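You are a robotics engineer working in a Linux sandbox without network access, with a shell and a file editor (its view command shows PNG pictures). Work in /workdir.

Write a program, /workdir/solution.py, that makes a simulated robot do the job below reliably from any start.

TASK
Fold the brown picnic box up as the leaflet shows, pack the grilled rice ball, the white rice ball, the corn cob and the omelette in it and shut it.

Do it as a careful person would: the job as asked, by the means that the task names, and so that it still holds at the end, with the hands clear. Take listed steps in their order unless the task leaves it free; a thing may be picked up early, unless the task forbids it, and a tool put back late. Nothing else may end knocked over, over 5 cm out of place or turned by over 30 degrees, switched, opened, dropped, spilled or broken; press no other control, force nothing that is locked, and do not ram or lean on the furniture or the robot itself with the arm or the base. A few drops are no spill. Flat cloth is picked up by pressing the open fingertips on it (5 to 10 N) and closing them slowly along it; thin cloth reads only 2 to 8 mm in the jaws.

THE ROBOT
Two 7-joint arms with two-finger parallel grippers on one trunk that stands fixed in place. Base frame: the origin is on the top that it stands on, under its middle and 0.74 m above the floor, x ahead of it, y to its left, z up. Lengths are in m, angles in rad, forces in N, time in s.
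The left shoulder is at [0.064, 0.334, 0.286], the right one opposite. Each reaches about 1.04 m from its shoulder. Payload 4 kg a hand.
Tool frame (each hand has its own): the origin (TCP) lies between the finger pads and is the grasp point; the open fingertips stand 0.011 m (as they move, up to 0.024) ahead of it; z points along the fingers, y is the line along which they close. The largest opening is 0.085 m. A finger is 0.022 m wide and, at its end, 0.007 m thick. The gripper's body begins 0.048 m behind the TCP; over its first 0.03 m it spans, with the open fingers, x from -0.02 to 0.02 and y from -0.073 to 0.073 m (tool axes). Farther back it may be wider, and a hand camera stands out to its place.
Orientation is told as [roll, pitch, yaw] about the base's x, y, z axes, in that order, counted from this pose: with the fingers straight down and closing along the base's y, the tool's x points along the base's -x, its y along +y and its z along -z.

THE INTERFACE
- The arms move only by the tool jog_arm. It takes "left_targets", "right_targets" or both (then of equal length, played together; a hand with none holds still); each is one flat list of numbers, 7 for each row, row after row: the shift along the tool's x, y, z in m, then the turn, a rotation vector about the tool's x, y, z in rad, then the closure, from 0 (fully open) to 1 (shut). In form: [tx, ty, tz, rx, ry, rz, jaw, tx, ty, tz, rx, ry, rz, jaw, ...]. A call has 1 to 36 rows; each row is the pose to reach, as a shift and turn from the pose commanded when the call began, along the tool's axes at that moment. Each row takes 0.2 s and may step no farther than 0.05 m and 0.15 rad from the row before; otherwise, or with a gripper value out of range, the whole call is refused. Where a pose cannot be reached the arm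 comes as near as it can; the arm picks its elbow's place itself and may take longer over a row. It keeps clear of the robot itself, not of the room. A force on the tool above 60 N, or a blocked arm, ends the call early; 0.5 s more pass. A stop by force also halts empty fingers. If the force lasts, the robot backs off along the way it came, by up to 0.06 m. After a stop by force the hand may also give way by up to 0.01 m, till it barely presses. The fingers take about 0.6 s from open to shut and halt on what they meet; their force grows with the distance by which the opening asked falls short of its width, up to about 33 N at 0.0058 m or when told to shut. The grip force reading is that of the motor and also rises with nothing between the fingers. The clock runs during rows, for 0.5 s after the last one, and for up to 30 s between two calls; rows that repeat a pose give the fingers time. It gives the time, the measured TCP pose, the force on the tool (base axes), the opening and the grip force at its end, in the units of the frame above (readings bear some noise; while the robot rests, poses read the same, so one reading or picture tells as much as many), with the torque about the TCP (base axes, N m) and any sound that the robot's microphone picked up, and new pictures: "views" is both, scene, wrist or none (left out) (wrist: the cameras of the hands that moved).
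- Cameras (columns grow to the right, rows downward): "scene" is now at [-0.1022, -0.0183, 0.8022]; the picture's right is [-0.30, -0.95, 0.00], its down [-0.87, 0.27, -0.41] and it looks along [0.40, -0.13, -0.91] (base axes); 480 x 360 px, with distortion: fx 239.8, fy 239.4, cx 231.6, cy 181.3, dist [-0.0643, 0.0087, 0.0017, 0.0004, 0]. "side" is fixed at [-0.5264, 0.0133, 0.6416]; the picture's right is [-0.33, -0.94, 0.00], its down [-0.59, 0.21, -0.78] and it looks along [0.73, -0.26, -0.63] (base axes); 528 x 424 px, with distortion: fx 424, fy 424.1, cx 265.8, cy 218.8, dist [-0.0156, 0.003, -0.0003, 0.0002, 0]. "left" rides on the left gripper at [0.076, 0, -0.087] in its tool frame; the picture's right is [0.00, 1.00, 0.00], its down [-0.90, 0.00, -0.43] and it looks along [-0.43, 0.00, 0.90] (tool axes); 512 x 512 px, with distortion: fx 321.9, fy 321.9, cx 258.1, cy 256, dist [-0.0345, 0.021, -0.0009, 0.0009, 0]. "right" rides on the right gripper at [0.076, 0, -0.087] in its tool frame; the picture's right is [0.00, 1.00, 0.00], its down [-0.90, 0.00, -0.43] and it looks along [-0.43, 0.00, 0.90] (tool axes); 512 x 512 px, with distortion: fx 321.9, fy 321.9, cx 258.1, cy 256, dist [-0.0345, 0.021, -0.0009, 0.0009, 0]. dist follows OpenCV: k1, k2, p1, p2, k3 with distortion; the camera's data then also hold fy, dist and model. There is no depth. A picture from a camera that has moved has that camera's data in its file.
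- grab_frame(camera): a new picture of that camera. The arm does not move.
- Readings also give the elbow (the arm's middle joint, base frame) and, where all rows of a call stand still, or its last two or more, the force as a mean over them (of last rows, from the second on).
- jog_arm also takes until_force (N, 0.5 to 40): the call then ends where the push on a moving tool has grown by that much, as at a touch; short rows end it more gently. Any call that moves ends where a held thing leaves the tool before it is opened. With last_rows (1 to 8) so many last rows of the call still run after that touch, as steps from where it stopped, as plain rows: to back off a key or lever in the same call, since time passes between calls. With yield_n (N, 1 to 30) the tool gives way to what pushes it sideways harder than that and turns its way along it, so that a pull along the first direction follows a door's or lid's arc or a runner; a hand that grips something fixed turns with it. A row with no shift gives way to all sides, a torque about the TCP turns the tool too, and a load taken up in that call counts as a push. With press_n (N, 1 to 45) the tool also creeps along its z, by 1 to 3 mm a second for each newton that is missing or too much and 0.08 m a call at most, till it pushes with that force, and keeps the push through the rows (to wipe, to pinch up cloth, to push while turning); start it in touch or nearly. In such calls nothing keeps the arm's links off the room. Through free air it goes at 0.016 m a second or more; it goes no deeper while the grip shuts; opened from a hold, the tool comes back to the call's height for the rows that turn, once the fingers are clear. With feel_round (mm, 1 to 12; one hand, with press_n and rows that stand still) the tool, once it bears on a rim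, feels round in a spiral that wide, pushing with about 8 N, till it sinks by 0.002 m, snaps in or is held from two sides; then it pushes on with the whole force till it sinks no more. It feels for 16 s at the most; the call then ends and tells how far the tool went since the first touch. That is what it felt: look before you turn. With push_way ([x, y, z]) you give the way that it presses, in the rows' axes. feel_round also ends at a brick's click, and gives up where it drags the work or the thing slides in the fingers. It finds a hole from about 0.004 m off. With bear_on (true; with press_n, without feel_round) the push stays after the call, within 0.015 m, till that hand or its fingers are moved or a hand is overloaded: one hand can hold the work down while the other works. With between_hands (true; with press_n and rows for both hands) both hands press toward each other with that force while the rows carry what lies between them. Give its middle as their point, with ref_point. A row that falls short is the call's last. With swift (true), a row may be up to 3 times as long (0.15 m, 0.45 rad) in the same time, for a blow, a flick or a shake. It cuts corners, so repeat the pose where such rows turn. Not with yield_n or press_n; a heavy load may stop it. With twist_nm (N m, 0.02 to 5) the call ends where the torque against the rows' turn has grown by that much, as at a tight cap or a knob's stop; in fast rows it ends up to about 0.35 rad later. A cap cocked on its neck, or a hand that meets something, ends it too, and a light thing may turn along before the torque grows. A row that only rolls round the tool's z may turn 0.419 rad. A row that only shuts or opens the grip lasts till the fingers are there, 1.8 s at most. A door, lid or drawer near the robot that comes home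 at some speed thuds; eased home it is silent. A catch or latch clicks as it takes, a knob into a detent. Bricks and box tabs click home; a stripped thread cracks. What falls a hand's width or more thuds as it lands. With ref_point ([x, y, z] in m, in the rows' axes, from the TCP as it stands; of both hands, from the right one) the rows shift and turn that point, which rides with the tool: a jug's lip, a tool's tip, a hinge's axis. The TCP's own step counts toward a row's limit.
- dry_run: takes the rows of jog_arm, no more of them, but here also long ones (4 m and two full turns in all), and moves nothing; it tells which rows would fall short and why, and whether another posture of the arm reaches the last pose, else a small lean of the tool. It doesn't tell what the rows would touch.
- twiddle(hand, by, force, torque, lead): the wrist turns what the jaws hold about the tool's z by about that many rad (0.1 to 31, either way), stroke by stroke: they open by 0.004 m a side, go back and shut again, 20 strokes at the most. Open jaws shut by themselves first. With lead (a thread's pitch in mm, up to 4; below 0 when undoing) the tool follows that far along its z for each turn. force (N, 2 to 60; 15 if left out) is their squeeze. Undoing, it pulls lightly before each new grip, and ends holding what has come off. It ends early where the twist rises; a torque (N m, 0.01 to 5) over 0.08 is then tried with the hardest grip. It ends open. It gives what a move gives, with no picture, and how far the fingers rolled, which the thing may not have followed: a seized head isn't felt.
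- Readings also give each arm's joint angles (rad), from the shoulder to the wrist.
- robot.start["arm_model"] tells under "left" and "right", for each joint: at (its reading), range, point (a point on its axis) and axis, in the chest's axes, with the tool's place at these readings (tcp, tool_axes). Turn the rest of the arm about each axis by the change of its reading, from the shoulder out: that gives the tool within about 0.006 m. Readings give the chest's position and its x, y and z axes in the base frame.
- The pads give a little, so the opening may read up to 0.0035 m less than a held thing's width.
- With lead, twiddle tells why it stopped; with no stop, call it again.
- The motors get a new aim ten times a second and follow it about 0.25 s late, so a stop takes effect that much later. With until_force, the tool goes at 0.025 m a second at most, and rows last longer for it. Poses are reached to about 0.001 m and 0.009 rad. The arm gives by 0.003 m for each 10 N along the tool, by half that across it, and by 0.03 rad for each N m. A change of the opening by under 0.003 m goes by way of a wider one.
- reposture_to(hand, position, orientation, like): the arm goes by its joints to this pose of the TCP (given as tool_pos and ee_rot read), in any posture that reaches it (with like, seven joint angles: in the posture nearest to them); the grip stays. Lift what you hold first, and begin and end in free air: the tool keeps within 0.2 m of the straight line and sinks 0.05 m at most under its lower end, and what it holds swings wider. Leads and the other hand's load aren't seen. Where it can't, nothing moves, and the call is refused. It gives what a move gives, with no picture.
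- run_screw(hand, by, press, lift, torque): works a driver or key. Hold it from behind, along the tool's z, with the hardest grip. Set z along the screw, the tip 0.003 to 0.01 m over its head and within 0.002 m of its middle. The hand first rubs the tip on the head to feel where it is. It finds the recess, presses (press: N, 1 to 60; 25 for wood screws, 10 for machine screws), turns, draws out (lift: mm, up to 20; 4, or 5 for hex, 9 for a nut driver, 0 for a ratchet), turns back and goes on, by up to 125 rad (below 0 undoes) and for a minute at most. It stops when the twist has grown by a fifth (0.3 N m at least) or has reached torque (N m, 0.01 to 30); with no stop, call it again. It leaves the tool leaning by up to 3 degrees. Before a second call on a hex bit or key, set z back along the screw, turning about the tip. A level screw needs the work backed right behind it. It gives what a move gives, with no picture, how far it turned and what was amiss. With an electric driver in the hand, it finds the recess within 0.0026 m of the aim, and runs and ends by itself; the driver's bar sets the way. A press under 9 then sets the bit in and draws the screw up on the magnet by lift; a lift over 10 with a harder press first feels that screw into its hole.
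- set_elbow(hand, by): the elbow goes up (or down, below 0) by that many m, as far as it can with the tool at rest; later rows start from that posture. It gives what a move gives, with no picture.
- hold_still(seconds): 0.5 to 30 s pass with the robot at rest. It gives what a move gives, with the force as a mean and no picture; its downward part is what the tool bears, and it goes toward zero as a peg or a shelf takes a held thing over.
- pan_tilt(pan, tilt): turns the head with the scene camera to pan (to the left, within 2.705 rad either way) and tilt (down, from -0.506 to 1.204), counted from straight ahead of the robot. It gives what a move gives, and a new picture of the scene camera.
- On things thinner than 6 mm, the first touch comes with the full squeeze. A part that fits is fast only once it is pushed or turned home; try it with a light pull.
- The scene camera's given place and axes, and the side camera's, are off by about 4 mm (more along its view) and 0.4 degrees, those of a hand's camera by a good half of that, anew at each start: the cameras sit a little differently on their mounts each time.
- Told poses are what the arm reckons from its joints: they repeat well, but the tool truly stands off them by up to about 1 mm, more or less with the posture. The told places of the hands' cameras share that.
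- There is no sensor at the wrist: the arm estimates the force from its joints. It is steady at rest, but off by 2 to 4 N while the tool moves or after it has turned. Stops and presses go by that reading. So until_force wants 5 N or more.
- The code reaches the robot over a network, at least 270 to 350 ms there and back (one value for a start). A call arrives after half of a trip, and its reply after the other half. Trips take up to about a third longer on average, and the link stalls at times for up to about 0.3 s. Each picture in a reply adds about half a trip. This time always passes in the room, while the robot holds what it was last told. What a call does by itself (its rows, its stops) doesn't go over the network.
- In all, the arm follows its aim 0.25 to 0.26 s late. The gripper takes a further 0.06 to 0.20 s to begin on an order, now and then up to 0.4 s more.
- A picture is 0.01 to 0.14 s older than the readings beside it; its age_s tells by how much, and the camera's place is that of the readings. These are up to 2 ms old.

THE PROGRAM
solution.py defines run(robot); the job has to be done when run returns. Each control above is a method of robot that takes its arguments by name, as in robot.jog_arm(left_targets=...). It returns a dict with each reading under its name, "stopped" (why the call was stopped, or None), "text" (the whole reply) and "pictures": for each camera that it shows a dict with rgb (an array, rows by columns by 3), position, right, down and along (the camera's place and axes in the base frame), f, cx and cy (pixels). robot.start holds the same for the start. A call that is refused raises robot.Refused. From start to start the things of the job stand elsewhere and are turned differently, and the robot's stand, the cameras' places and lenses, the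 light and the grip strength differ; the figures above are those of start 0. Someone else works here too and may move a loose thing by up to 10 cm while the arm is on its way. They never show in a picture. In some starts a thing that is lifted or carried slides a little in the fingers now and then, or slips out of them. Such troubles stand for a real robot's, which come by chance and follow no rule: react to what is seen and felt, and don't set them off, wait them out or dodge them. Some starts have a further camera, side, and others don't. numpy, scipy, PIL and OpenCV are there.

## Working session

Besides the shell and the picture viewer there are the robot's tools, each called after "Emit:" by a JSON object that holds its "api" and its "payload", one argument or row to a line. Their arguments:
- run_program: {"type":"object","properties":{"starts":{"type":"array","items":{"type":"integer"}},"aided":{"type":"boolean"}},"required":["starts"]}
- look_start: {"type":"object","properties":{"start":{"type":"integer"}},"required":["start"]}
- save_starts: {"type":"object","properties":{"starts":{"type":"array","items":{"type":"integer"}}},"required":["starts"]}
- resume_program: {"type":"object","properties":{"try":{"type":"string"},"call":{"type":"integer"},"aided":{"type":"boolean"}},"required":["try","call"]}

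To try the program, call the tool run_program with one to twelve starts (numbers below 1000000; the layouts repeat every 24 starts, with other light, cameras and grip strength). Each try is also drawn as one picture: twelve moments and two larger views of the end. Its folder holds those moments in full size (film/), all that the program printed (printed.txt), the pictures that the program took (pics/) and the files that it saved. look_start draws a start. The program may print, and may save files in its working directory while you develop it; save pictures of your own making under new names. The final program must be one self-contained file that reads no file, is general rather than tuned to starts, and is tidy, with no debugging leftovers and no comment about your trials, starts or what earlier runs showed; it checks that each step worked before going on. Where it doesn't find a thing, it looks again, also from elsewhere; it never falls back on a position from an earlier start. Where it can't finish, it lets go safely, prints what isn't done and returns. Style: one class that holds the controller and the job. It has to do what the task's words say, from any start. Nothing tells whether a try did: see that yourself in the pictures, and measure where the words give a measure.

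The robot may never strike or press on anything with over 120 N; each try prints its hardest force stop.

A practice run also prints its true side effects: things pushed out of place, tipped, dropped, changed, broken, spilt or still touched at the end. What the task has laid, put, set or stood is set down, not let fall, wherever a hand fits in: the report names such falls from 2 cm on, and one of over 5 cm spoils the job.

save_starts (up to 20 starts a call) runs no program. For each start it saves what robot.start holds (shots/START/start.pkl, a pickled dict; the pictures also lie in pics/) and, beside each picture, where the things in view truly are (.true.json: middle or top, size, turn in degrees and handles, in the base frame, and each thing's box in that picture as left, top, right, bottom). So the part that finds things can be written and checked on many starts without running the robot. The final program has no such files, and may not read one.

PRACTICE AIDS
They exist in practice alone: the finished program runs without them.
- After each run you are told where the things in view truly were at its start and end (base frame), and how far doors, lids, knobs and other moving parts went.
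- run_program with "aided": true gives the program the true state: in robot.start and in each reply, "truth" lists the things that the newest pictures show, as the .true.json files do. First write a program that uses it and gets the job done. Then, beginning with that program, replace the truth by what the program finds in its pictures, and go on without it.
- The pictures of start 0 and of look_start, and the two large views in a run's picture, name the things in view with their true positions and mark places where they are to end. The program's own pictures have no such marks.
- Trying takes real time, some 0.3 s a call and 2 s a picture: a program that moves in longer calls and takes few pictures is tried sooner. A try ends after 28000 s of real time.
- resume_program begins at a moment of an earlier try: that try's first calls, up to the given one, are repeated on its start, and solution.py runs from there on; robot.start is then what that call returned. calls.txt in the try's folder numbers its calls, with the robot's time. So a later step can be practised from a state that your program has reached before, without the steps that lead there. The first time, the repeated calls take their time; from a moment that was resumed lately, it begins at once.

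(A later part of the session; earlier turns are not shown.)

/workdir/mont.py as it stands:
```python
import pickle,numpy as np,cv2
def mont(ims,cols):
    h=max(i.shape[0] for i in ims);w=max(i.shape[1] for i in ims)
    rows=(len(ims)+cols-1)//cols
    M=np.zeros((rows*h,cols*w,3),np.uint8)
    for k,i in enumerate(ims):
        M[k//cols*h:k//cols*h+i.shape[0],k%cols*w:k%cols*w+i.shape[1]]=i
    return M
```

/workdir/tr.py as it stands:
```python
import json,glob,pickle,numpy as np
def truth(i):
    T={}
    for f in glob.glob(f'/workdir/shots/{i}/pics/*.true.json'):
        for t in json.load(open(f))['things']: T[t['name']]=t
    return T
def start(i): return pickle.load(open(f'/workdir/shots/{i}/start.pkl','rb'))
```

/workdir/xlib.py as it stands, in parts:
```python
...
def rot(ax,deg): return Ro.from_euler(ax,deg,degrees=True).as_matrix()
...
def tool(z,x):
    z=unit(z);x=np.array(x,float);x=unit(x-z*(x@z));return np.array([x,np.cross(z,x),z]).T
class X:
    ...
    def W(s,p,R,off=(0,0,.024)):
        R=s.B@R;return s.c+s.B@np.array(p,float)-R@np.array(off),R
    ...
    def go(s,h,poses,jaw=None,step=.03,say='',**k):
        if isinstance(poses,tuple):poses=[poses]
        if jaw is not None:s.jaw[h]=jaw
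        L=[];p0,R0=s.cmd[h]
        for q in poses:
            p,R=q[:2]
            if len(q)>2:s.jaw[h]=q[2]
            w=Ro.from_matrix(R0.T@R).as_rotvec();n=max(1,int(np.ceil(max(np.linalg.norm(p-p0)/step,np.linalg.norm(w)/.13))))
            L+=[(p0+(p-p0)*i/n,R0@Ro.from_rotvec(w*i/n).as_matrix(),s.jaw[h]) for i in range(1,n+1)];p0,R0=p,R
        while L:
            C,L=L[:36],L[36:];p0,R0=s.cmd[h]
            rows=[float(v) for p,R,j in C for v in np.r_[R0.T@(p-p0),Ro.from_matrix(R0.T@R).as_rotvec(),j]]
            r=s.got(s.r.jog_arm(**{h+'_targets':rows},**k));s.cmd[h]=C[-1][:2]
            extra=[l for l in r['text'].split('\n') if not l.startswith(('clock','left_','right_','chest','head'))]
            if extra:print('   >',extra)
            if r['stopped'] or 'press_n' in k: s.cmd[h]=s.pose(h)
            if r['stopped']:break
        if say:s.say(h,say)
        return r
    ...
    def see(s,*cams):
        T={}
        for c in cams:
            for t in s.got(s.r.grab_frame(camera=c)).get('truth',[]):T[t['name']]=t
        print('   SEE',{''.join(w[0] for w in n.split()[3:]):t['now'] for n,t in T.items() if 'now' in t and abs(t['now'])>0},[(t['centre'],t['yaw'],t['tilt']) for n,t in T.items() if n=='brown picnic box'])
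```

Emit:
{"api": "run_program", "payload": {
  "starts": [3,17],
  "aided": true
}}

```text
start 3: the program ran to its end; ended at 24 s after 16 calls; force stops 0; side effects: none; picture: runs/005_start3/film.png
truly, at the start (base frame, m): brown picnic box middle [0.035, 0.18, 0.002], turned 0.0 degrees; grilled rice ball middle [0.115, -0.154, 0.025], turned -41.0 degrees; brown picnic box inside top [0.035, 0.181, 0.003], turned 0.0 degrees; white rice ball middle [0.27, -0.104, 0.025], turned -79.0 degrees; corn cob middle [0.189, -0.131, 0.026], turned -71.0 degrees; omelette middle [0.342, -0.079, 0.023], turned -65.0 degrees; leaflet middle [0.419, 0.227, 0.133], turned -99.0 degrees; purple wipes tub middle [0.34, -0.56, 0.286], turned 160.0 degrees; pale serving board middle [0.226, -0.119, 0.006], turned -71.0 degrees
truly, at the end (base frame, m): brown picnic box middle [0.119, 0.18, 0.002], turned 2.0 degrees; grilled rice ball middle [0.115, -0.154, 0.025], turned -41.0 degrees; brown picnic box inside top [0.119, 0.181, 0.003], turned 2.0 degrees; white rice ball middle [0.27, -0.104, 0.025], turned -79.0 degrees; corn cob middle [0.189, -0.131, 0.026], turned -71.0 degrees; omelette middle [0.342, -0.079, 0.023], turned -65.0 degrees; brown picnic box right side middle [0.232, 0.183, 0.002], turned to -0.0 degrees (shut 90.0, open 0.0); leaflet middle [0.419, 0.227, 0.133], turned -99.0 degrees; brown picnic box right front ear middle [0.234, 0.07, 0.002], turned to 0.2 degrees (shut 90.0, open 0.0); brown picnic box right back ear middle [0.228, 0.294, 0.002], turned to 0.2 degrees (shut 90.0, open 0.0); brown picnic box front wall middle [0.122, 0.067, 0.002], turned to 0.0 degrees (shut 90.0, open 0.0); brown picnic box back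 wall middle [0.116, 0.292, 0.002], turned to -0.0 degrees (shut 90.0, open 0.0); brown picnic box wall top middle [0.123, 0.039, 0.002], turned to 0.0 degrees (shut 90.0, open 0.0); brown picnic box inner wall middle [0.124, 0.01, 0.002], turned to -0.0 degrees (shut 90.0, open 0.0); brown picnic box right lid wing middle [0.215, 0.405, 0.002], turned to 0.0 degrees (shut 90.0, open 0.0); brown picnic box left side middle [0.007, 0.177, 0.002], turned to 0.0 degrees (shut 90.0, open 0.0)
truly, parts that move: brown picnic box right side turns from 90 (shut) to 0 (open) degrees: 0 at the start, -0.1 to 0 on the way, -0 at the end; brown picnic box right back ear turns from 90 (shut) to 0 (open) degrees: 0 at the start, 0 to 0.2 on the way, 0.2 at the end; brown picnic box right front ear turns from 90 (shut) to 0 (open) degrees: -0 at the start, -0 to 0.2 on the way, 0.2 at the end; brown picnic box back wall turns from 90 (shut) to 0 (open) degrees: -0 at the start, -0 to -0 on the way, -0 at the end; brown picnic box front wall turns from 90 (shut) to 0 (open) degrees: -0 at the start, -0 to -0 on the way, 0 at the end; brown picnic box wall top turns from 90 (shut) to 0 (open) degrees: -0 at the start, -0 to -0 on the way, 0 at the end; brown picnic box inner wall turns from 90 (shut) to 0 (open) degrees: -0 at the start, -0 to -0 on the way, -0 at the end; brown picnic box right lid wing turns from 90 (shut) to 0 (open) degrees: 0 at the start, 0 to 0 on the way, 0 at the end
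   > ["right joints allow a turn about the tool's z of: [6.109, -1.047]"]
   > ["right joints allow a turn about the tool's z of: [5.061, -2.094]"]
above r t 9.2 tip [125.6   0.8  19.7] err [ 0.5  0.8 -0.3] F [ 1.2 -0.7  0.5] w 0.0
   > ["right joints allow a turn about the tool's z of: [5.061, -2.094]", "stopped in row 1 (right hand): the force on the tool changed by as much as was asked; the commanded pose now lies on the row's line, as far along as the tool got"]
touch r t 11.1 tip [125.7   0.7   2.7] err [0. 0. 0.] F [-0.8 -0.3  0.7] w 0.0
   > ["right joints allow a turn about the tool's z of: [5.061, -2.094]"]
press r t 12.9 tip [125.8   0.9   2.5] err [0. 0. 0.] F [-1.4 -3.2  9.5] w 0.0
   > ["right joints allow a turn about the tool's z of: [5.411, -2.094]"]
drag r t 14.7 tip [147.7   3.3   2.6] err [0. 0. 0.] F [-6.   0.4  9.6] w 0.0
   SEE {'rs': -0.1, 'rbe': 0.1, 'rfe': 0.1} [([0.054, 0.181, 0.002], 1.0, 0)]
   > ["right joints allow a turn about the tool's z of: [5.585, -1.92]"]
drag r t 16.9 tip [172.3   3.6   2.6] err [0. 0. 0.] F [-6.6 -1.  11.2] w 0.0
   SEE {'rs': -0.1, 'rbe': 0.2, 'rfe': 0.1} [([0.075, 0.181, 0.002], 1.0, 0)]
   > ["right joints allow a turn about the tool's z of: [5.585, -1.92]"]
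drag r t 19.2 tip [198.2   3.6   2.4] err [0. 0. 0.] F [-5.1 -0.1  8.4] w 0.0
   SEE {'rs': -0.1, 'rbe': 0.2, 'rfe': 0.1} [([0.097, 0.18, 0.002], 1.0, 0)]
   > ["right joints allow a turn about the tool's z of: [5.76, -1.92]"]
drag r t 21.4 tip [223.3   3.8   2.5] err [0. 0. 0.] F [-6.1  0.4  9.7] w 0.0
   SEE {'rs': -0.1, 'rbe': 0.2, 'rfe': 0.2} [([0.119, 0.18, 0.002], 2.0, 0)]
   > ["right joints allow a turn about the tool's z of: [5.76, -1.745]"]
up r t 23.5 tip [225.3   0.7  96.5] err [ 1.9 -2.9 -6. ] F [-0.4 -0.4 -1.8] w 0.0
   SEE {'rfe': 0.2, 'rbe': 0.2} [([0.119, 0.18, 0.002], 2.0, 0)]

start 17: the program ran to its end; ended at 25 s after 16 calls; force stops 1, the hardest at 63 N; side effects: picnic board was pushed out of place; picture: runs/005_start17/film.png
truly, at the start (base frame, m): brown picnic box middle [0.054, -0.159, 0.002], turned 0.0 degrees; grilled rice ball middle [0.29, -0.599, 0.025], turned 19.0 degrees; brown picnic box inside top [0.054, -0.157, 0.003], turned 0.0 degrees; white rice ball middle [0.325, -0.44, 0.025], turned -19.0 degrees; corn cob middle [0.308, -0.524, 0.026], turned -11.0 degrees; omelette middle [0.34, -0.365, 0.023], turned -5.0 degrees; leaflet middle [0.463, -0.071, 0.133], turned -96.0 degrees; lid middle [0.34, -0.86, 0.341], turned 160.0 degrees; purple wipes tub middle [0.34, -0.86, 0.286], turned 160.0 degrees; pale serving board middle [0.315, -0.485, 0.006], turned -11.0 degrees
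truly, at the end (base frame, m): brown picnic box middle [-0.06, -0.18, 0.002], turned -2.0 degrees; grilled rice ball middle [0.28, -0.692, 0.025], turned 31.0 degrees; brown picnic box inside top [-0.06, -0.179, 0.003], turned -2.0 degrees; white rice ball middle [0.281, -0.53, 0.025], turned -7.0 degrees; corn cob middle [0.281, -0.615, 0.026], turned 1.0 degrees; omelette middle [0.281, -0.452, 0.023], turned 7.0 degrees; leaflet middle [0.38, -0.212, 0.133], turned -104.0 degrees; brown picnic box right side middle [0.052, -0.185, 0.002], turned to 0.0 degrees (shut 90.0, open 0.0); brown picnic box right back ear middle [0.056, -0.073, 0.002], turned to 0.0 degrees (shut 90.0, open 0.0); lid middle [0.34, -0.86, 0.341], turned 160.0 degrees; purple wipes tub middle [0.34, -0.86, 0.286], turned 160.0 degrees; brown picnic box right front ear middle [0.047, -0.297, 0.002], turned to 0.2 degrees (shut 90.0, open 0.0); pale serving board middle [0.28, -0.578, 0.006], turned 1.0 degrees; brown picnic box right lid wing middle [0.05, 0.038, 0.002], turned to 0.0 degrees (shut 90.0, open 0.0); brown picnic box back wall middle [-0.056, -0.068, 0.002], turned to 0.0 degrees (shut 90.0, open 0.0); brown picnic box front wall middle [-0.065, -0.292, 0.002], turned to -0.0 degrees (shut 90.0, open 0.0)
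truly, parts that move: brown picnic box right side turns from 90 (shut) to 0 (open) degrees: 0 at the start, 0 to 0 on the way, 0 at the end; brown picnic box right back ear turns from 90 (shut) to 0 (open) degrees: 0 at the start, 0 to 0 on the way, 0 at the end; brown picnic box right front ear turns from 90 (shut) to 0 (open) degrees: 0.2 at the start, 0.2 to 0.2 on the way, 0.2 at the end; brown picnic box right lid wing turns from 90 (shut) to 0 (open) degrees: 0 at the start, 0 to 0 on the way, 0 at the end; brown picnic box back wall turns from 90 (shut) to 0 (open) degrees: 0 at the start, 0 to 0 on the way, 0 at the end; brown picnic box front wall turns from 90 (shut) to 0 (open) degrees: -0 at the start, -0 to -0 on the way, -0 at the end; brown picnic box wall top turns from 90 (shut) to 0 (open) degrees: 0 at the start, 0 to 0 on the way, 0 at the end
   > ["left joints allow a turn about the tool's z of: [0.698, -5.934]"]
   > ["left joints allow a turn about the tool's z of: [2.094, -4.014]", 'stops so far: 1, the hardest at 63 N']
above l t 8.2 tip [126.8  -1.3  21.9] err [ 1.8 -1.3  1.9] F [ 1.9 -1.7  0.5] w 0.0
   > ["left joints allow a turn about the tool's z of: [2.094, -4.014]", 'stops so far: 1, the hardest at 63 N', "stopped in row 1 (left hand): the force on the tool changed by as much as was asked; the commanded pose now lies on the row's line, as far along as the tool got"]
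touch l t 9.7 tip [125.3  -1.3  16.1] err [0. 0. 0.] F [-1.8 -1.5 -2.3] w 0.0
   > ["left joints allow a turn about the tool's z of: [2.094, -4.014]", 'stops so far: 1, the hardest at 63 N']
press l t 11.6 tip [124.1  -2.8   7.3] err [0. 0. 0.] F [-2.4  0.2  6.8] w 0.0
   > ["left joints allow a turn about the tool's z of: [2.094, -4.538]", 'stops so far: 1, the hardest at 63 N']
drag l t 13.5 tip [146.   -2.9  -0.3] err [0. 0. 0.] F [-9.5  3.8 11.8] w 0.0
   SEE {'rfe': 0.2} [([-0.06, -0.18, 0.002], -2.0, 0)]
   > ["left joints allow a turn about the tool's z of: [1.92, -5.236]", 'stops so far: 1, the hardest at 63 N']
drag l t 15.9 tip [172.8  -4.   -0.5] err [0. 0. 0.] F [-5.2 -1.8 10.5] w 0.0
   SEE {'rfe': 0.2} [([-0.06, -0.18, 0.002], -2.0, 0)]
   > ["left joints allow a turn about the tool's z of: [1.92, -5.76]", 'stops so far: 1, the hardest at 63 N']
drag l t 18.5 tip [197.5  -4.   -0.4] err [0. 0. 0.] F [-10.3  -0.5   8.9] w 0.0
   SEE {'rfe': 0.2} [([-0.06, -0.18, 0.002], -2.0, 0)]
   > ["left joints allow a turn about the tool's z of: [1.745, -5.934]", 'stops so far: 1, the hardest at 63 N']
drag l t 21.1 tip [221.5  -4.4  -0.3] err [0. 0. 0.] F [-9.9 -0.6 12.6] w 0.0
   SEE {'rfe': 0.2} [([-0.06, -0.18, 0.002], -2.0, 0)]
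   > ["left joints allow a turn about the tool's z of: [1.745, -5.76]", 'stops so far: 1, the hardest at 63 N']
up l t 24.0 tip [226.2  -0.3  91.8] err [ 4.6  3.9 -7.9] F [-2.5 -1.3  1. ] w 0.0
   SEE {'rfe': 0.2} [([-0.06, -0.18, 0.002], -2.0, 0)]
```

View /workdir/runs/006_start17/film.png

```text
The path /workdir/runs/006_start17/film.png does not exist. Please provide a valid path.
```

```bash
cd /workdir; cat runs/006_start17/calls.txt | head -5; python3 -c "
from tr import *
np.set_printoptions(precision=4,suppress=True)
for i in [0,1,17,24]:
  for h in ['left','right']:
    m=start(i)['arm_model'][h];P=np.array(m['point']+[m['tcp']]);print(i,h,np.linalg.norm(np.diff(P,axis=0),axis=1),m['at'])
from scipy.spatial.transform import Rotation as Ro
for i in range(0,40,3):
    s=start(i)
    h='left';p=s['pictures'][h];R=Ro.from_euler('xyz',s[h+'_ee_rot']).as_matrix()@np.diag([-1.,1,-1]);print(i,R.T@(p['position']-s[h+'_tool_pos']),R.T@p['along'],p['cx'],p['cy'],p['dist'])
"
```

```text
0 left [0.1284 0.2105 0.2104 0.2086 0.1059 0.1674 0.1421] [0.8025, 0.36634, -0.02531, 1.29172, 0.00908, 1.48196, 2.31588]
0 right [0.1284 0.2105 0.2105 0.2085 0.1059 0.1675 0.142 ] [-0.31852, 0.31451, 0.41818, 1.47986, -0.12811, 1.37462, -2.39773]
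1 left [0.1284 0.2105 0.2105 0.2085 0.1059 0.1675 0.142 ] [0.81873, 0.4023, 0.00785, 1.50395, -0.00192, 1.23639, 2.32949]
1 right [0.1284 0.2105 0.2104 0.2086 0.106  0.1675 0.142 ] [0.01658, 0.48084, 0.73967, 1.31545, -0.31922, 1.46398, -2.44294]
17 left [0.1284 0.2105 0.2105 0.2085 0.1059 0.1674 0.1421] [0.51016, 0.73548, -0.25621, 0.85992, 0.17087, 1.56277, 2.4377]
17 right [0.1284 0.2105 0.2105 0.2085 0.1059 0.1675 0.142 ] [-0.42603, 0.24592, 0.31119, 1.56399, -0.07697, 1.3446, -2.39459]
24 left [0.1284 0.2105 0.2104 0.2086 0.1059 0.1674 0.1421] [0.53651, 0.71576, -0.16563, 0.84858, 0.10751, 1.58354, 2.47994]
24 right [0.1284 0.2105 0.2105 0.2086 0.1059 0.1674 0.1421] [-0.244, 0.50719, 0.45221, 1.47219, -0.22794, 1.2137, -2.41414]
0 [ 0.0754 -0.0007 -0.0869] [-0.4309  0.0003  0.9024] 258.1 256.0 [-0.0345  0.021  -0.0009  0.0009  0.    ]
3 [ 0.075  -0.001  -0.0871] [-0.4314  0.0017  0.9022] 258.1 256.0 [-0.0345  0.021  -0.0009  0.0009  0.    ]
6 [ 0.076   0.0008 -0.0873] [-0.4316 -0.0016  0.9021] 258.1 256.0 [-0.0345  0.021  -0.0009  0.0009  0.    ]
9 [ 0.0765 -0.0009 -0.0871] [-0.4295 -0.0001  0.9031] 258.1 256.0 [-0.0345  0.021  -0.0009  0.0009  0.    ]
12 [ 0.0753 -0.0005 -0.087 ] [-0.4303 -0.0005  0.9027] 258.1 256.0 [-0.0345  0.021  -0.0009  0.0009  0.    ]
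15 [ 0.0759 -0.0005 -0.087 ] [-0.4303 -0.0005  0.9027] 258.1 256.0 [-0.0345  0.021  -0.0009  0.0009  0.    ]
18 [ 0.0759 -0.0002 -0.087 ] [-0.43    0.      0.9028] 258.1 256.0 [-0.0345  0.021  -0.0009  0.0009  0.    ]
21 [ 0.0764 -0.0007 -0.0869] [-0.4314  0.0002  0.9022] 258.1 256.0 [-0.0345  0.021  -0.0009  0.0009  0.    ]
24 [ 0.0767 -0.0004 -0.0869] [-0.4307  0.0006  0.9025] 258.1 256.0 [-0.0345  0.021  -0.0009  0.0009  0.    ]
27 [ 0.0751 -0.0011 -0.087 ] [-0.4307 -0.0014  0.9025] 258.1 256.0 [-0.0345  0.021  -0.0009  0.0009  0.    ]
30 [ 0.0752 -0.0004 -0.0868] [-0.4303 -0.001   0.9027] 258.1 256.0 [-0.0345  0.021  -0.0009  0.0009  0.    ]
33 [ 0.0758  0.0006 -0.0872] [-0.4304 -0.0001  0.9027] 258.1 256.0 [-0.0345  0.021  -0.0009  0.0009  0.    ]
36 [ 0.0762 -0.0005 -0.0869] [-0.4321  0.0011  0.9018] 258.1 256.0 [-0.0345  0.021  -0.0009  0.0009  0.    ]
39 [ 0.0754 -0.0007 -0.0868] [-0.4302 -0.0003  0.9026] 258.1 256.0 [-0.0345  0.021  -0.0009  0.0009  0.    ]cat: runs/006_start17/calls.txt: No such file or directory
```

View /workdir/runs/005_start17/film.png

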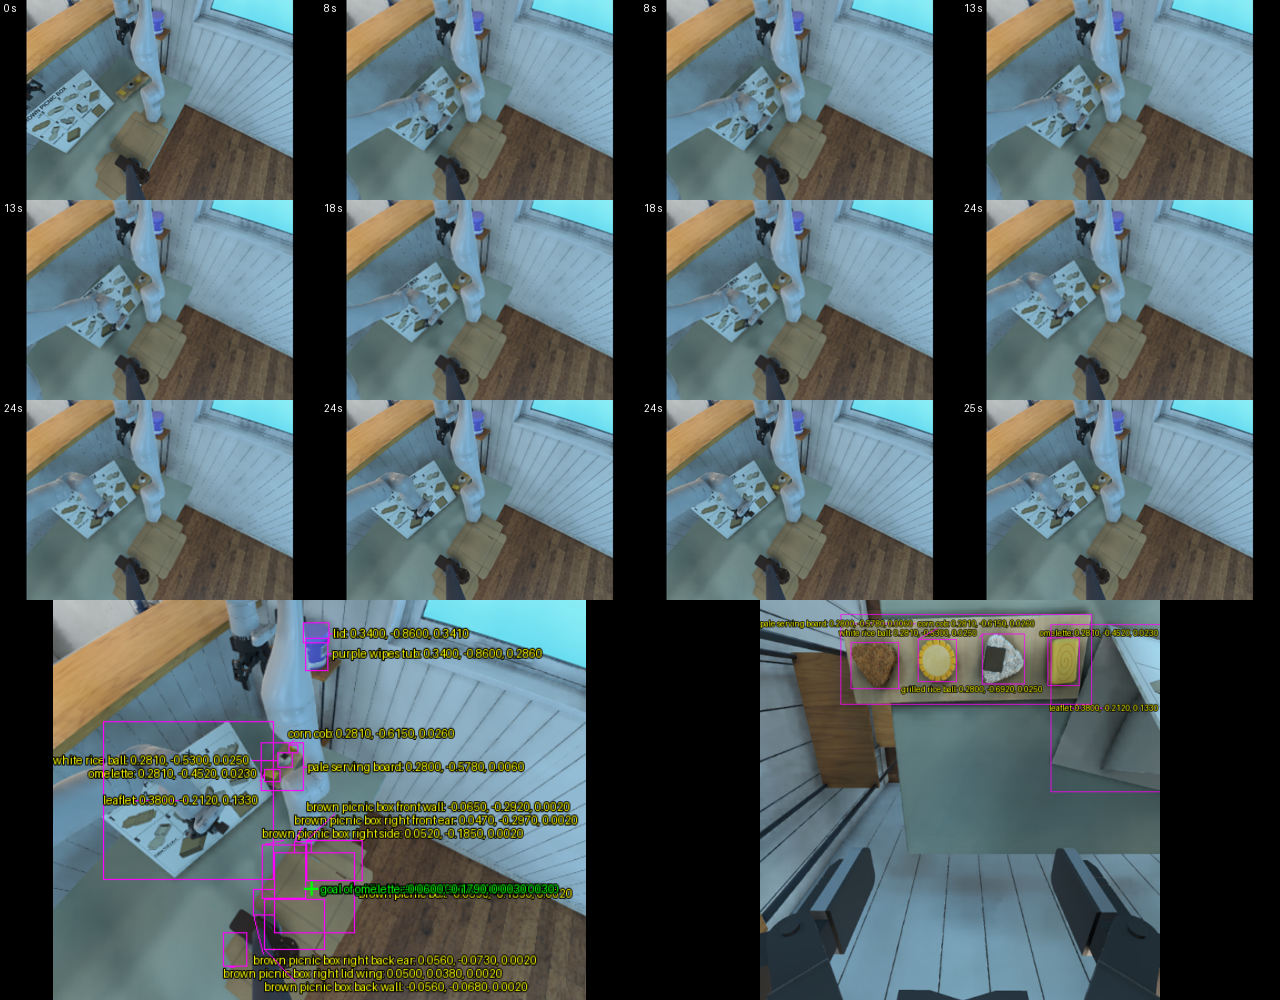

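```bash
cd /workdir && sed -i "s/if not l.startswith(('clock',/if not l.startswith(('clock','left joints','right joints','stops so',/" xlib.py && sed -i "s/print('   >',extra)/print('   >',[e[:110] for e in extra])/" xlib.py && cat > e2.py <<'E'
def run(robot):
    x=X(robot)
    for h in('left','right'):
        p,R=x.cmd[h];x.go(h,(np.r_[p[:2],.36],R),jaw=1)
    x.go('left',(np.array([.3,.1,.36]),D))
    x.go('left',(np.array([.3,.1,.22]),D))
    # right camera looks at left hand along +y
    s,c=0.4304,0.9026
    C=np.array([[0,1,0],[-c,0,-s],[-s,0,c]]).T
    R=np.array([[0,0,1],[1,0,0],[0,1,0]]).T@C.T
    x.go('right',(np.array([.3,-.16,.31])-R@[.076,0,-.087],R),jaw=0,say='cam')
    x.see('right')
    x.go('left',(np.array([.3,.1,.22]),rot('z',90)@D),say='l');x.see('right')
    x.go('left',x.cmd['left'],jaw=0);x.see('right')
    x.go('left',x.cmd['left'],jaw=1)
    Rh=tool([0,.6,-1],[-1,0,0])
    x.go('right',x.W([0,-.06,.2],Rh),jaw=1)
    x.go('right',x.W([0,-.06,.015],Rh),say='hold above')
    x.go('right',x.W([0,-.06,-.01],Rh),until_force=6,say='touch')
    p,Q=x.cmd['right'];x.go('right',[(p-Z*.006,Q)]*3,say='press')
    R=tool(-Z,[0,1,0]);h='left';y=.04
    x.go(h,x.W([.155,y,.1],R))
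    x.go(h,x.W([.155,y,.008],R),say='above')
    x.go(h,x.W([.155,y,.001],R),say='down');x.see('left')
    for d in (.151,.149,.147):x.go(h,[x.W([d,y,.001],R)]*3,say='in')
    def arc(a,r=.0513,d=-.002):
        a=np.radians(a);return x.W([.0866+.011+r*np.cos(a)+d,y,.001+r*np.sin(a)],R)
    x.go(h,[arc(a) for a in (3,6,9,12,15,18,21,24,27,30,30,30)],say='30');x.see('right')
    x.go(h,[arc(a) for a in (35,40,45,50,55,60,60,60)],say='60');x.see('right')
    x.go(h,[x.W([.16,y,.045],R)]*3,say='off');x.see('right')
    x.go(h,[x.W([.16,y,.02],R)]*3,say='off')
E
cat xlib.py e2.py > solution.py
```

```text
(no output)
```

Emit:
{"api": "run_program", "payload": {
  "starts": [16],
  "aided": true
}}

```text
start 16: the program ran to its end; ended at 51 s after 29 calls; force stops 0; side effects: picnic is still touched; picture: runs/006_start16/film.png
truly, at the start (base frame, m): brown picnic box middle [0.19, 0.123, 0.002], turned 6.0 degrees; grilled rice ball middle [0.192, -0.219, 0.025], turned -26.0 degrees; brown picnic box inside top [0.19, 0.125, 0.003], turned 6.0 degrees; white rice ball middle [0.327, -0.129, 0.025], turned -64.0 degrees; corn cob middle [0.257, -0.177, 0.026], turned -56.0 degrees; omelette middle [0.39, -0.085, 0.023], turned -50.0 degrees; leaflet middle [0.445, 0.254, 0.133], turned -92.0 degrees; lid middle [0.34, -0.56, 0.341], turned 160.0 degrees; purple wipes tub middle [0.34, -0.56, 0.286], turned 160.0 degrees; brown picnic box right front ear middle [0.313, 0.023, 0.002], turned to -0.0 degrees (shut 90.0, open 0.0); brown picnic box right side middle [0.301, 0.135, 0.002], turned to 0.0 degrees (shut 90.0, open 0.0); brown picnic box right back ear middle [0.29, 0.246, 0.002], turned to 0.0 degrees (shut 90.0, open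 0.0); brown picnic box front wall middle [0.202, 0.012, 0.002], turned to -0.0 degrees (shut 90.0, open 0.0); brown picnic box wall top middle [0.205, -0.017, 0.002], turned to -0.0 degrees (shut 90.0, open 0.0); brown picnic box inner wall middle [0.208, -0.045, 0.002], turned to -0.0 degrees (shut 90.0, open 0.0); pale serving board middle [0.289, -0.155, 0.006], turned -56.0 degrees
truly, at the end (base frame, m): brown picnic box middle [0.19, 0.124, 0.002], turned 6.0 degrees; grilled rice ball middle [0.192, -0.219, 0.025], turned -26.0 degrees; brown picnic box inside top [0.19, 0.125, 0.003], turned 6.0 degrees; white rice ball middle [0.327, -0.129, 0.025], turned -64.0 degrees; corn cob middle [0.257, -0.177, 0.026], turned -56.0 degrees; omelette middle [0.39, -0.085, 0.023], turned -50.0 degrees; brown picnic box front wall middle [0.202, 0.012, 0.002], turned to 0.0 degrees (shut 90.0, open 0.0); brown picnic box wall top middle [0.205, -0.017, 0.002], turned to -0.0 degrees (shut 90.0, open 0.0); brown picnic box right side middle [0.301, 0.135, 0.002], turned to 0.0 degrees (shut 90.0, open 0.0); brown picnic box right back ear middle [0.29, 0.247, 0.002], turned to 0.0 degrees (shut 90.0, open 0.0); brown picnic box inner wall middle [0.208, -0.045, 0.002], turned to -0.0 degrees (shut 90.0, open 0.0); brown picnic box left front ear middle [0.09, 0.0, 0.002], turned to 0.0 degrees (shut 90.0, open 0.0); brown picnic box right front ear middle [0.313, 0.024, 0.002], turned to 0.0 degrees (shut 90.0, open 0.0); leaflet middle [0.451, 0.254, 0.133], turned -91.0 degrees; brown picnic box left side middle [0.078, 0.112, 0.002], turned to 0.0 degrees (shut 90.0, open 0.0); brown picnic box back wall middle [0.178, 0.235, 0.002], turned to 0.0 degrees (shut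 90.0, open 0.0)
truly, parts that move: brown picnic box right front ear turns from 90 (shut) to 0 (open) degrees: -0 at the start, -0 to -0 on the way, 0 at the end; brown picnic box right side turns from 90 (shut) to 0 (open) degrees: 0 at the start, 0 to 0 on the way, 0 at the end; brown picnic box right back ear turns from 90 (shut) to 0 (open) degrees: 0 at the start, 0 to 0 on the way, 0 at the end; brown picnic box front wall turns from 90 (shut) to 0 (open) degrees: -0 at the start, -0 to -0 on the way, 0 at the end; brown picnic box wall top turns from 90 (shut) to 0 (open) degrees: -0 at the start, -0 to -0 on the way, -0 at the end; brown picnic box inner wall turns from 90 (shut) to 0 (open) degrees: -0 at the start, -0 to -0 on the way, -0 at the end; brown picnic box back wall turns from 90 (shut) to 0 (open) degrees: -0 at the start, -0 to -0 on the way, 0 at the end; brown picnic box left side turns from 90 (shut) to 0 (open) degrees: 0 at the start, 0 to 0 on the way, 0 at the end
1 -0.8  0.4] w 0.0851
   SEE {} [([0.19, 0.123, 0.002], 6.0, 0)]
   > ['hardest press of base, trunk or arm so far: 38 N']
l l t 13.9 tip [106.5 -34.9 196.1] err [-0.5 -0.6  0.1] F [ 3.7 -2.4  3. ] w 0.0
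   SEE {} [([0.19, 0.123, 0.002], 6.0, 0)]
   > ['hardest press of base, trunk or arm so far: 38 N']
   SEE {} [([0.19, 0.123, 0.002], 6.0, 0)]
   > ['hardest press of base, trunk or arm so far: 38 N']
   > ['hardest press of base, trunk or arm so far: 38 N']
   > ['hardest press of base, trunk or arm so far: 38 N']
hold above r t 24.2 tip [ -0.6 -61.   14.2] err [-0.6 -1.  -0.8] F [-1.  -1.5  0.1] w 0.0
   > ['hardest press of base, trunk or arm so far: 38 N', 'stopped in row 1 (right hand): the force on the tool changed by as much as was asked; the commanded pose now l']
touch r t 25.8 tip [ -0.2 -61.    5.3] err [0. 0. 0.] F [ 0.3 -1.3  0.5] w 0.0
   > ['hardest press of base, trunk or arm so far: 38 N']
press r t 27.3 tip [  0.  -60.4   3.9] err [0.1 0.4 4.5] F [-0.  -3.2 11.8] w 0.0
   > ['hardest press of base, trunk or arm so far: 38 N']
   > ['hardest press of base, trunk or arm so far: 38 N']
above l t 34.8 tip [152.9  39.6   8.2] err [-2.1 -0.5  0.2] F [-5.9  0.2  2.1] w 0.0
   > ['hardest press of base, trunk or arm so far: 38 N']
down l t 35.9 tip [154.1  40.1   2. ] err [-1.2  0.1  1. ] F [-5.8  1.1  3.3] w 0.0
   SEE {} [([0.19, 0.124, 0.002], 6.0, 0)]
   > ['hardest press of base, trunk or arm so far: 38 N']
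in l t 37.9 tip [149.8  39.6   0.8] err [-1.1 -0.4 -0.2] F [-1.8  1.4 -0.9] w 0.0
   > ['hardest press of base, trunk or arm so far: 38 N']
in l t 39.4 tip [148.6  39.4   0.9] err [-0.4 -0.6 -0.1] F [-1.9  2.2 -1.9] w 0.0
   > ['hardest press of base, trunk or arm so far: 38 N']
in l t 40.8 tip [146.6  39.8   0.7] err [-0.4 -0.2 -0.3] F [-2.8  1.8 -1.7] w 0.0
   > ['hardest press of base, trunk or arm so far: 38 N']
30 l t 44.1 tip [139.4  39.8  26.7] err [-0.6 -0.3  0.1] F [-3.6  1.  -2.1] w 0.0
   SEE {} [([0.19, 0.124, 0.002], 6.0, 0)]
   > ['hardest press of base, trunk or arm so far: 38 N']
60 l t 47.2 tip [120.2  39.5  45.5] err [-1.1 -0.5  0.1] F [-3.5  0.9 -1.8] w 0.0
   SEE {} [([0.19, 0.124, 0.002], 6.0, 0)]
   > ['hardest press of base, trunk or arm so far: 38 N']
off l t 49.4 tip [159.   39.8  44.9] err [-1.  -0.2 -0.1] F [-3.9  1.1 -1.8] w 0.0
   SEE {} [([0.19, 0.124, 0.002], 6.0, 0)]
   > ['hardest press of base, trunk or arm so far: 38 N']
off l t 51.3 tip [158.7  39.8  19.4] err [-1.3 -0.3 -0.6] F [-3.8 -0.   0.8] w 0.0
```

```bash
cd /workdir && cat > sh.py <<'E'
import sys,glob
from mont import *
# sh.py run pattern cols scale [start end]
fs=sorted(glob.glob(f'runs/{sys.argv[1]}*/{sys.argv[2]}.png'))
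if len(sys.argv)>5: fs=eval('fs['+sys.argv[5]+']')
sc=float(sys.argv[4]);ims=[]
for f in fs:
    i=cv2.resize(cv2.imread(f),None,fx=sc,fy=sc,interpolation=cv2.INTER_AREA if sc<1 else cv2.INTER_CUBIC);cv2.putText(i,f.split('/')[-1][:-4],(3,14),0,.5,(0,0,255),1);ims.append(i)
cv2.imwrite('v/a.png',mont(ims,int(sys.argv[3])))
E
head -5 runs/006*/printed.txt; python3 sh.py 006 'pics/*' 4 0.8 4:
```

```text
   > ['the right upper arm leant on something, up to 43 N', 'hardest press of base, trunk or arm so far: 38 N', 'stopped in row 7 (right hand): the arm was blocked (upper arm on something outside); the commanded pose is now']
cam r t 9.9 tip [ 176.5 -319.2  319.5] err [0. 0. 0.] F [-0.1 -0.8  0.4] w 0.0851
   SEE {} [([0.19, 0.123, 0.002], 6.0, 0)]
   > ['hardest press of base, trunk or arm so far: 38 N']
l l t 13.9 tip [106.5 -34.9 196.1] err [-0.5 -0.6  0.1] F [ 3.7 -2.4  3. ] w 0.0
```

View /workdir/v/a.png

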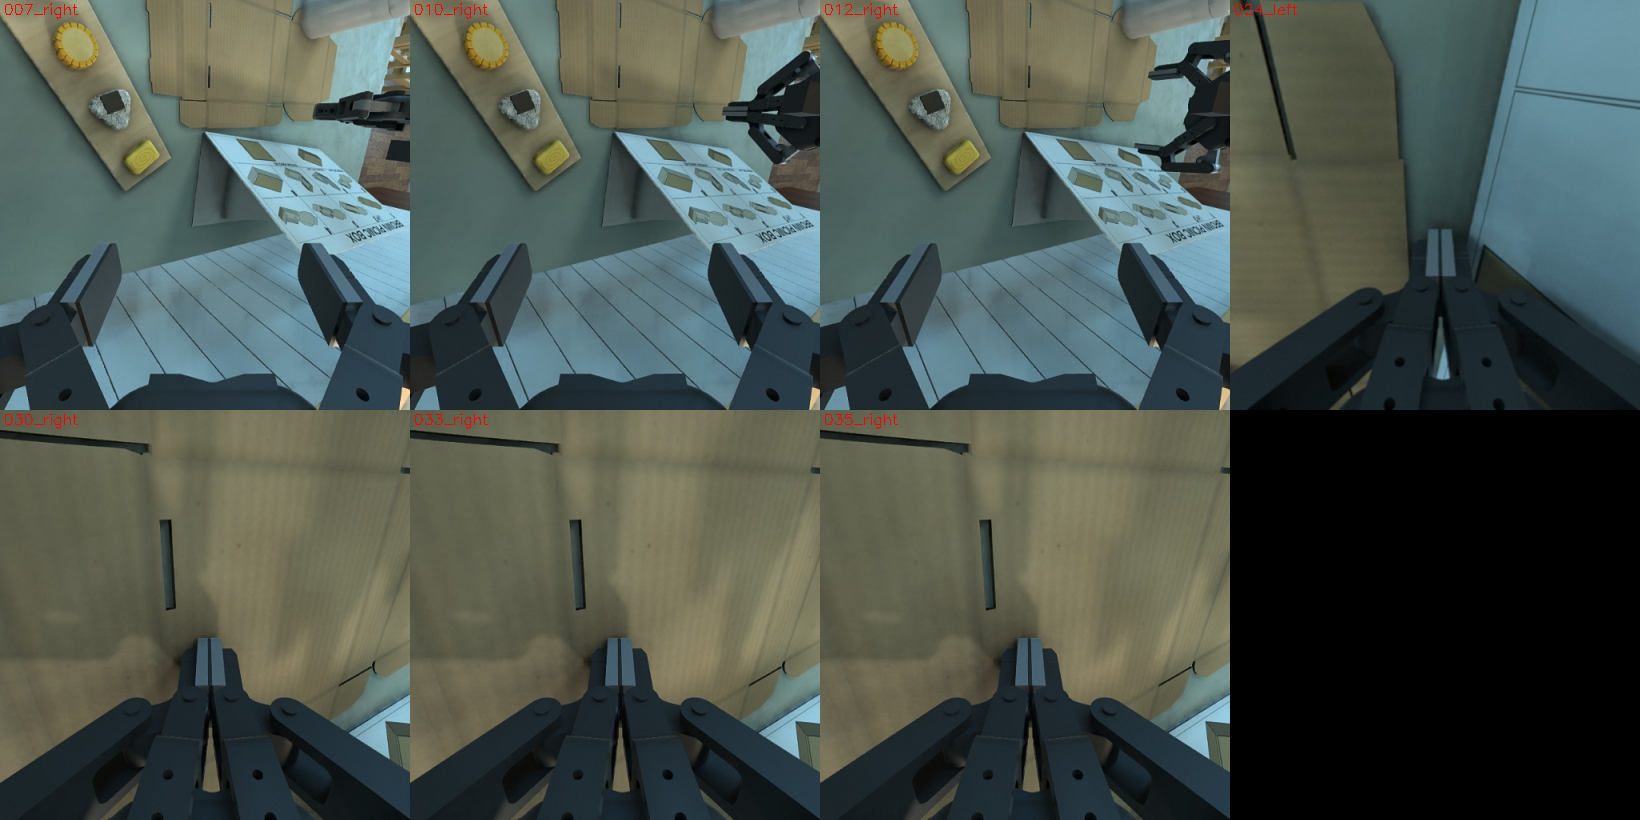

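```bash
cd /workdir && sed -i "s/'stops so',/'stops so','hardest press',/" xlib.py && sed -n 14,19p runs/006*/calls.txt && cat > e3.py <<'E'
def run(robot):
    x=X(robot);x.B=rot('z',6.1);x.c=np.array([.19,.1235,0])
    R=tool(-Z,[0,1,0]);h='left';y=.04
    for d in (.146,.144,.142):x.go(h,[x.W([d,y,.001],R)]*3,say='in')
    def arc(a,r=.0513,d=-.003):
        a=np.radians(a);return x.W([.0866+.007+r*np.cos(a)+d,y,.001+r*np.sin(a)],R)
    x.go(h,[arc(a) for a in (3,6,9,12,15,18,21,24,27,30,30,30)],say='30');x.see('left')
    x.go(h,[arc(a) for a in (35,40,45,50,55,60,60,60)],say='60');x.see('left')
    x.go(h,[x.W([.15,y,.055],R)]*3,say='off');x.see('left')
    robot.hold_still(seconds=10);x.see('left')
E
cat xlib.py e3.py > solution.py
```

```text
14 25.8 s jog_arm
15 27.3 s jog_arm
16 33.2 s jog_arm
17 34.8 s jog_arm
18 35.9 s jog_arm
19 36.2 s grab_frame
```

Emit:
{"api": "resume_program", "payload": {
  "try": "006_start16",
  "call": 19,
  "aided": true
}}

```text
start 16: the program ran to its end; ended at 61 s after 11 calls; force stops 0; side effects: picnic is still touched; picture: runs/007_start16/film.png
truly, at the start (base frame, m): brown picnic box middle [0.19, 0.123, 0.002], turned 6.0 degrees; grilled rice ball middle [0.192, -0.219, 0.025], turned -26.0 degrees; brown picnic box inside top [0.19, 0.125, 0.003], turned 6.0 degrees; white rice ball middle [0.327, -0.129, 0.025], turned -64.0 degrees; corn cob middle [0.257, -0.177, 0.026], turned -56.0 degrees; omelette middle [0.39, -0.085, 0.023], turned -50.0 degrees; leaflet middle [0.445, 0.254, 0.133], turned -92.0 degrees; lid middle [0.34, -0.56, 0.341], turned 160.0 degrees; purple wipes tub middle [0.34, -0.56, 0.286], turned 160.0 degrees; brown picnic box right front ear middle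 [0.313, 0.023, 0.002], turned to -0.0 degrees (shut 90.0, open 0.0); brown picnic box right side middle [0.301, 0.135, 0.002], turned to 0.0 degrees (shut 90.0, open 0.0); brown picnic box right back ear middle [0.29, 0.246, 0.002], turned to 0.0 degrees (shut 90.0, open 0.0); brown picnic box front wall middle [0.202, 0.012, 0.002], turned to -0.0 degrees (shut 90.0, open 0.0); brown picnic box wall top middle [0.205, -0.017, 0.002], turned to -0.0 degrees (shut 90.0, open 0.0); brown picnic box inner wall middle [0.208, -0.045, 0.002], turned to -0.0 degrees (shut 90.0, open 0.0); pale serving board middle [0.289, -0.155, 0.006], turned -56.0 degrees
truly, at the end (base frame, m): brown picnic box middle [0.19, 0.124, 0.002], turned 6.0 degrees; grilled rice ball middle [0.192, -0.219, 0.025], turned -26.0 degrees; brown picnic box inside top [0.189, 0.126, 0.003], turned 6.0 degrees; white rice ball middle [0.327, -0.129, 0.025], turned -64.0 degrees; corn cob middle [0.257, -0.177, 0.026], turned -56.0 degrees; omelette middle [0.39, -0.085, 0.023], turned -50.0 degrees; brown picnic box front wall middle [0.202, 0.012, 0.002], turned to 0.0 degrees (shut 90.0, open 0.0); brown picnic box wall top middle [0.205, -0.016, 0.002], turned to -0.0 degrees (shut 90.0, open 0.0); brown picnic box right side middle [0.301, 0.136, 0.002], turned to 0.5 degrees (shut 90.0, open 0.0); brown picnic box inner wall middle [0.208, -0.045, 0.002], turned to -0.0 degrees (shut 90.0, open 0.0); brown picnic box right back ear middle [0.289, 0.247, 0.002], turned to -0.0 degrees (shut 90.0, open 0.0); brown picnic box left front ear middle [0.09, 0.0, 0.002], turned to 0.0 degrees (shut 90.0, open 0.0); brown picnic box right front ear middle [0.313, 0.024, 0.002], turned to 0.0 degrees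 (shut 90.0, open 0.0); leaflet middle [0.451, 0.254, 0.133], turned -91.0 degrees; brown picnic box left side middle [0.078, 0.112, 0.002], turned to 0.0 degrees (shut 90.0, open 0.0); brown picnic box back wall middle [0.177, 0.236, 0.002], turned to 0.0 degrees (shut 90.0, open 0.0)
truly, parts that move: brown picnic box right front ear turns from 90 (shut) to 0 (open) degrees: -0 at the start, -0 to -0 on the way, 0 at the end; brown picnic box right side turns from 90 (shut) to 0 (open) degrees: 0 at the start, 0 to 0.5 on the way, 0.5 at the end; brown picnic box right back ear turns from 90 (shut) to 0 (open) degrees: 0 at the start, 0 to 0 on the way, -0 at the end; brown picnic box front wall turns from 90 (shut) to 0 (open) degrees: -0 at the start, -0 to -0 on the way, 0 at the end; brown picnic box wall top turns from 90 (shut) to 0 (open) degrees: -0 at the start, -0 to -0 on the way, -0 at the end; brown picnic box inner wall turns from 90 (shut) to 0 (open) degrees: -0 at the start, -0 to -0 on the way, -0 at the end; brown picnic box back wall turns from 90 (shut) to 0 (open) degrees: -0 at the start, -0 to -0 on the way, 0 at the end; brown picnic box left side turns from 90 (shut) to 0 (open) degrees: 0 at the start, 0 to 0 on the way, 0 at the end
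in l t 37.9 tip [145.6  40.2  -0.1] err [-0.1  0.1 -1.1] F [-1.4  1.2 -1. ] w 0.0
in l t 39.4 tip [144.5  39.8   0.1] err [ 0.7 -0.3 -0.9] F [-1.6  2.1 -2.1] w 0.0
in l t 40.8 tip [142.5  40.1   0.1] err [ 0.8  0.1 -0.9] F [-0.   0.8 -1.4] w 0.0
30 l t 44.1 tip [135.2  39.8  25.5] err [ 0.5 -0.3 -1.1] F [-3.6  1.1 -2.1] w 0.0
   SEE {'rs': 0.5} [([0.19, 0.124, 0.002], 6.0, 0)]
60 l t 47.2 tip [116.6  39.8  44.1] err [ 0.6 -0.3 -1.3] F [-3.6  1.2 -1.7] w 0.0
   SEE {'rs': 0.5} [([0.19, 0.124, 0.002], 6.0, 0)]
off l t 49.4 tip [150.6  39.7  53.9] err [ 0.9 -0.4 -1.1] F [-4.   0.9 -2. ] w 0.0
   SEE {'rs': 0.5} [([0.19, 0.124, 0.002], 6.0, 0)]
   SEE {'rs': 0.5} [([0.19, 0.124, 0.002], 6.0, 0)]
```

```bash
cd /workdir && cat > e3.py <<'E'
def run(robot):
    x=X(robot);x.B=rot('z',6.1);x.c=np.array([.19,.1235,0])
    R=tool(-Z,[0,1,0]);h='left';y=.04
    for z in (0,-.001,-.002,-.003,-.001):x.go(h,[x.W([.15,y,z],R)]*3,say='dn')
    for d in (.146,.144,.142,.140,.138,.136):x.go(h,[x.W([d,y,.000],R)]*3,say='in')
    x.see('left')
    def arc(a,r=.0513,d=-.008):
        a=np.radians(a);return x.W([.0866+.007+r*np.cos(a)+d,y,.000+r*np.sin(a)],R)
    x.go(h,[arc(a) for a in (3,6,9,9,9)],say='9');x.see('left')
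    x.go(h,[arc(a) for a in (12,15,18,21,24,27,30,30,30)],say='30');x.see('left')
    x.go(h,[arc(a) for a in (35,40,45,50,55,60,60,60)],say='60');x.see('left')
    x.go(h,[x.W([.15,y,.055],R)]*3,say='off');x.see('left')
    robot.hold_still(seconds=10);x.see('left')
E
cat xlib.py e3.py > solution.py
```

```text
(no output)
```

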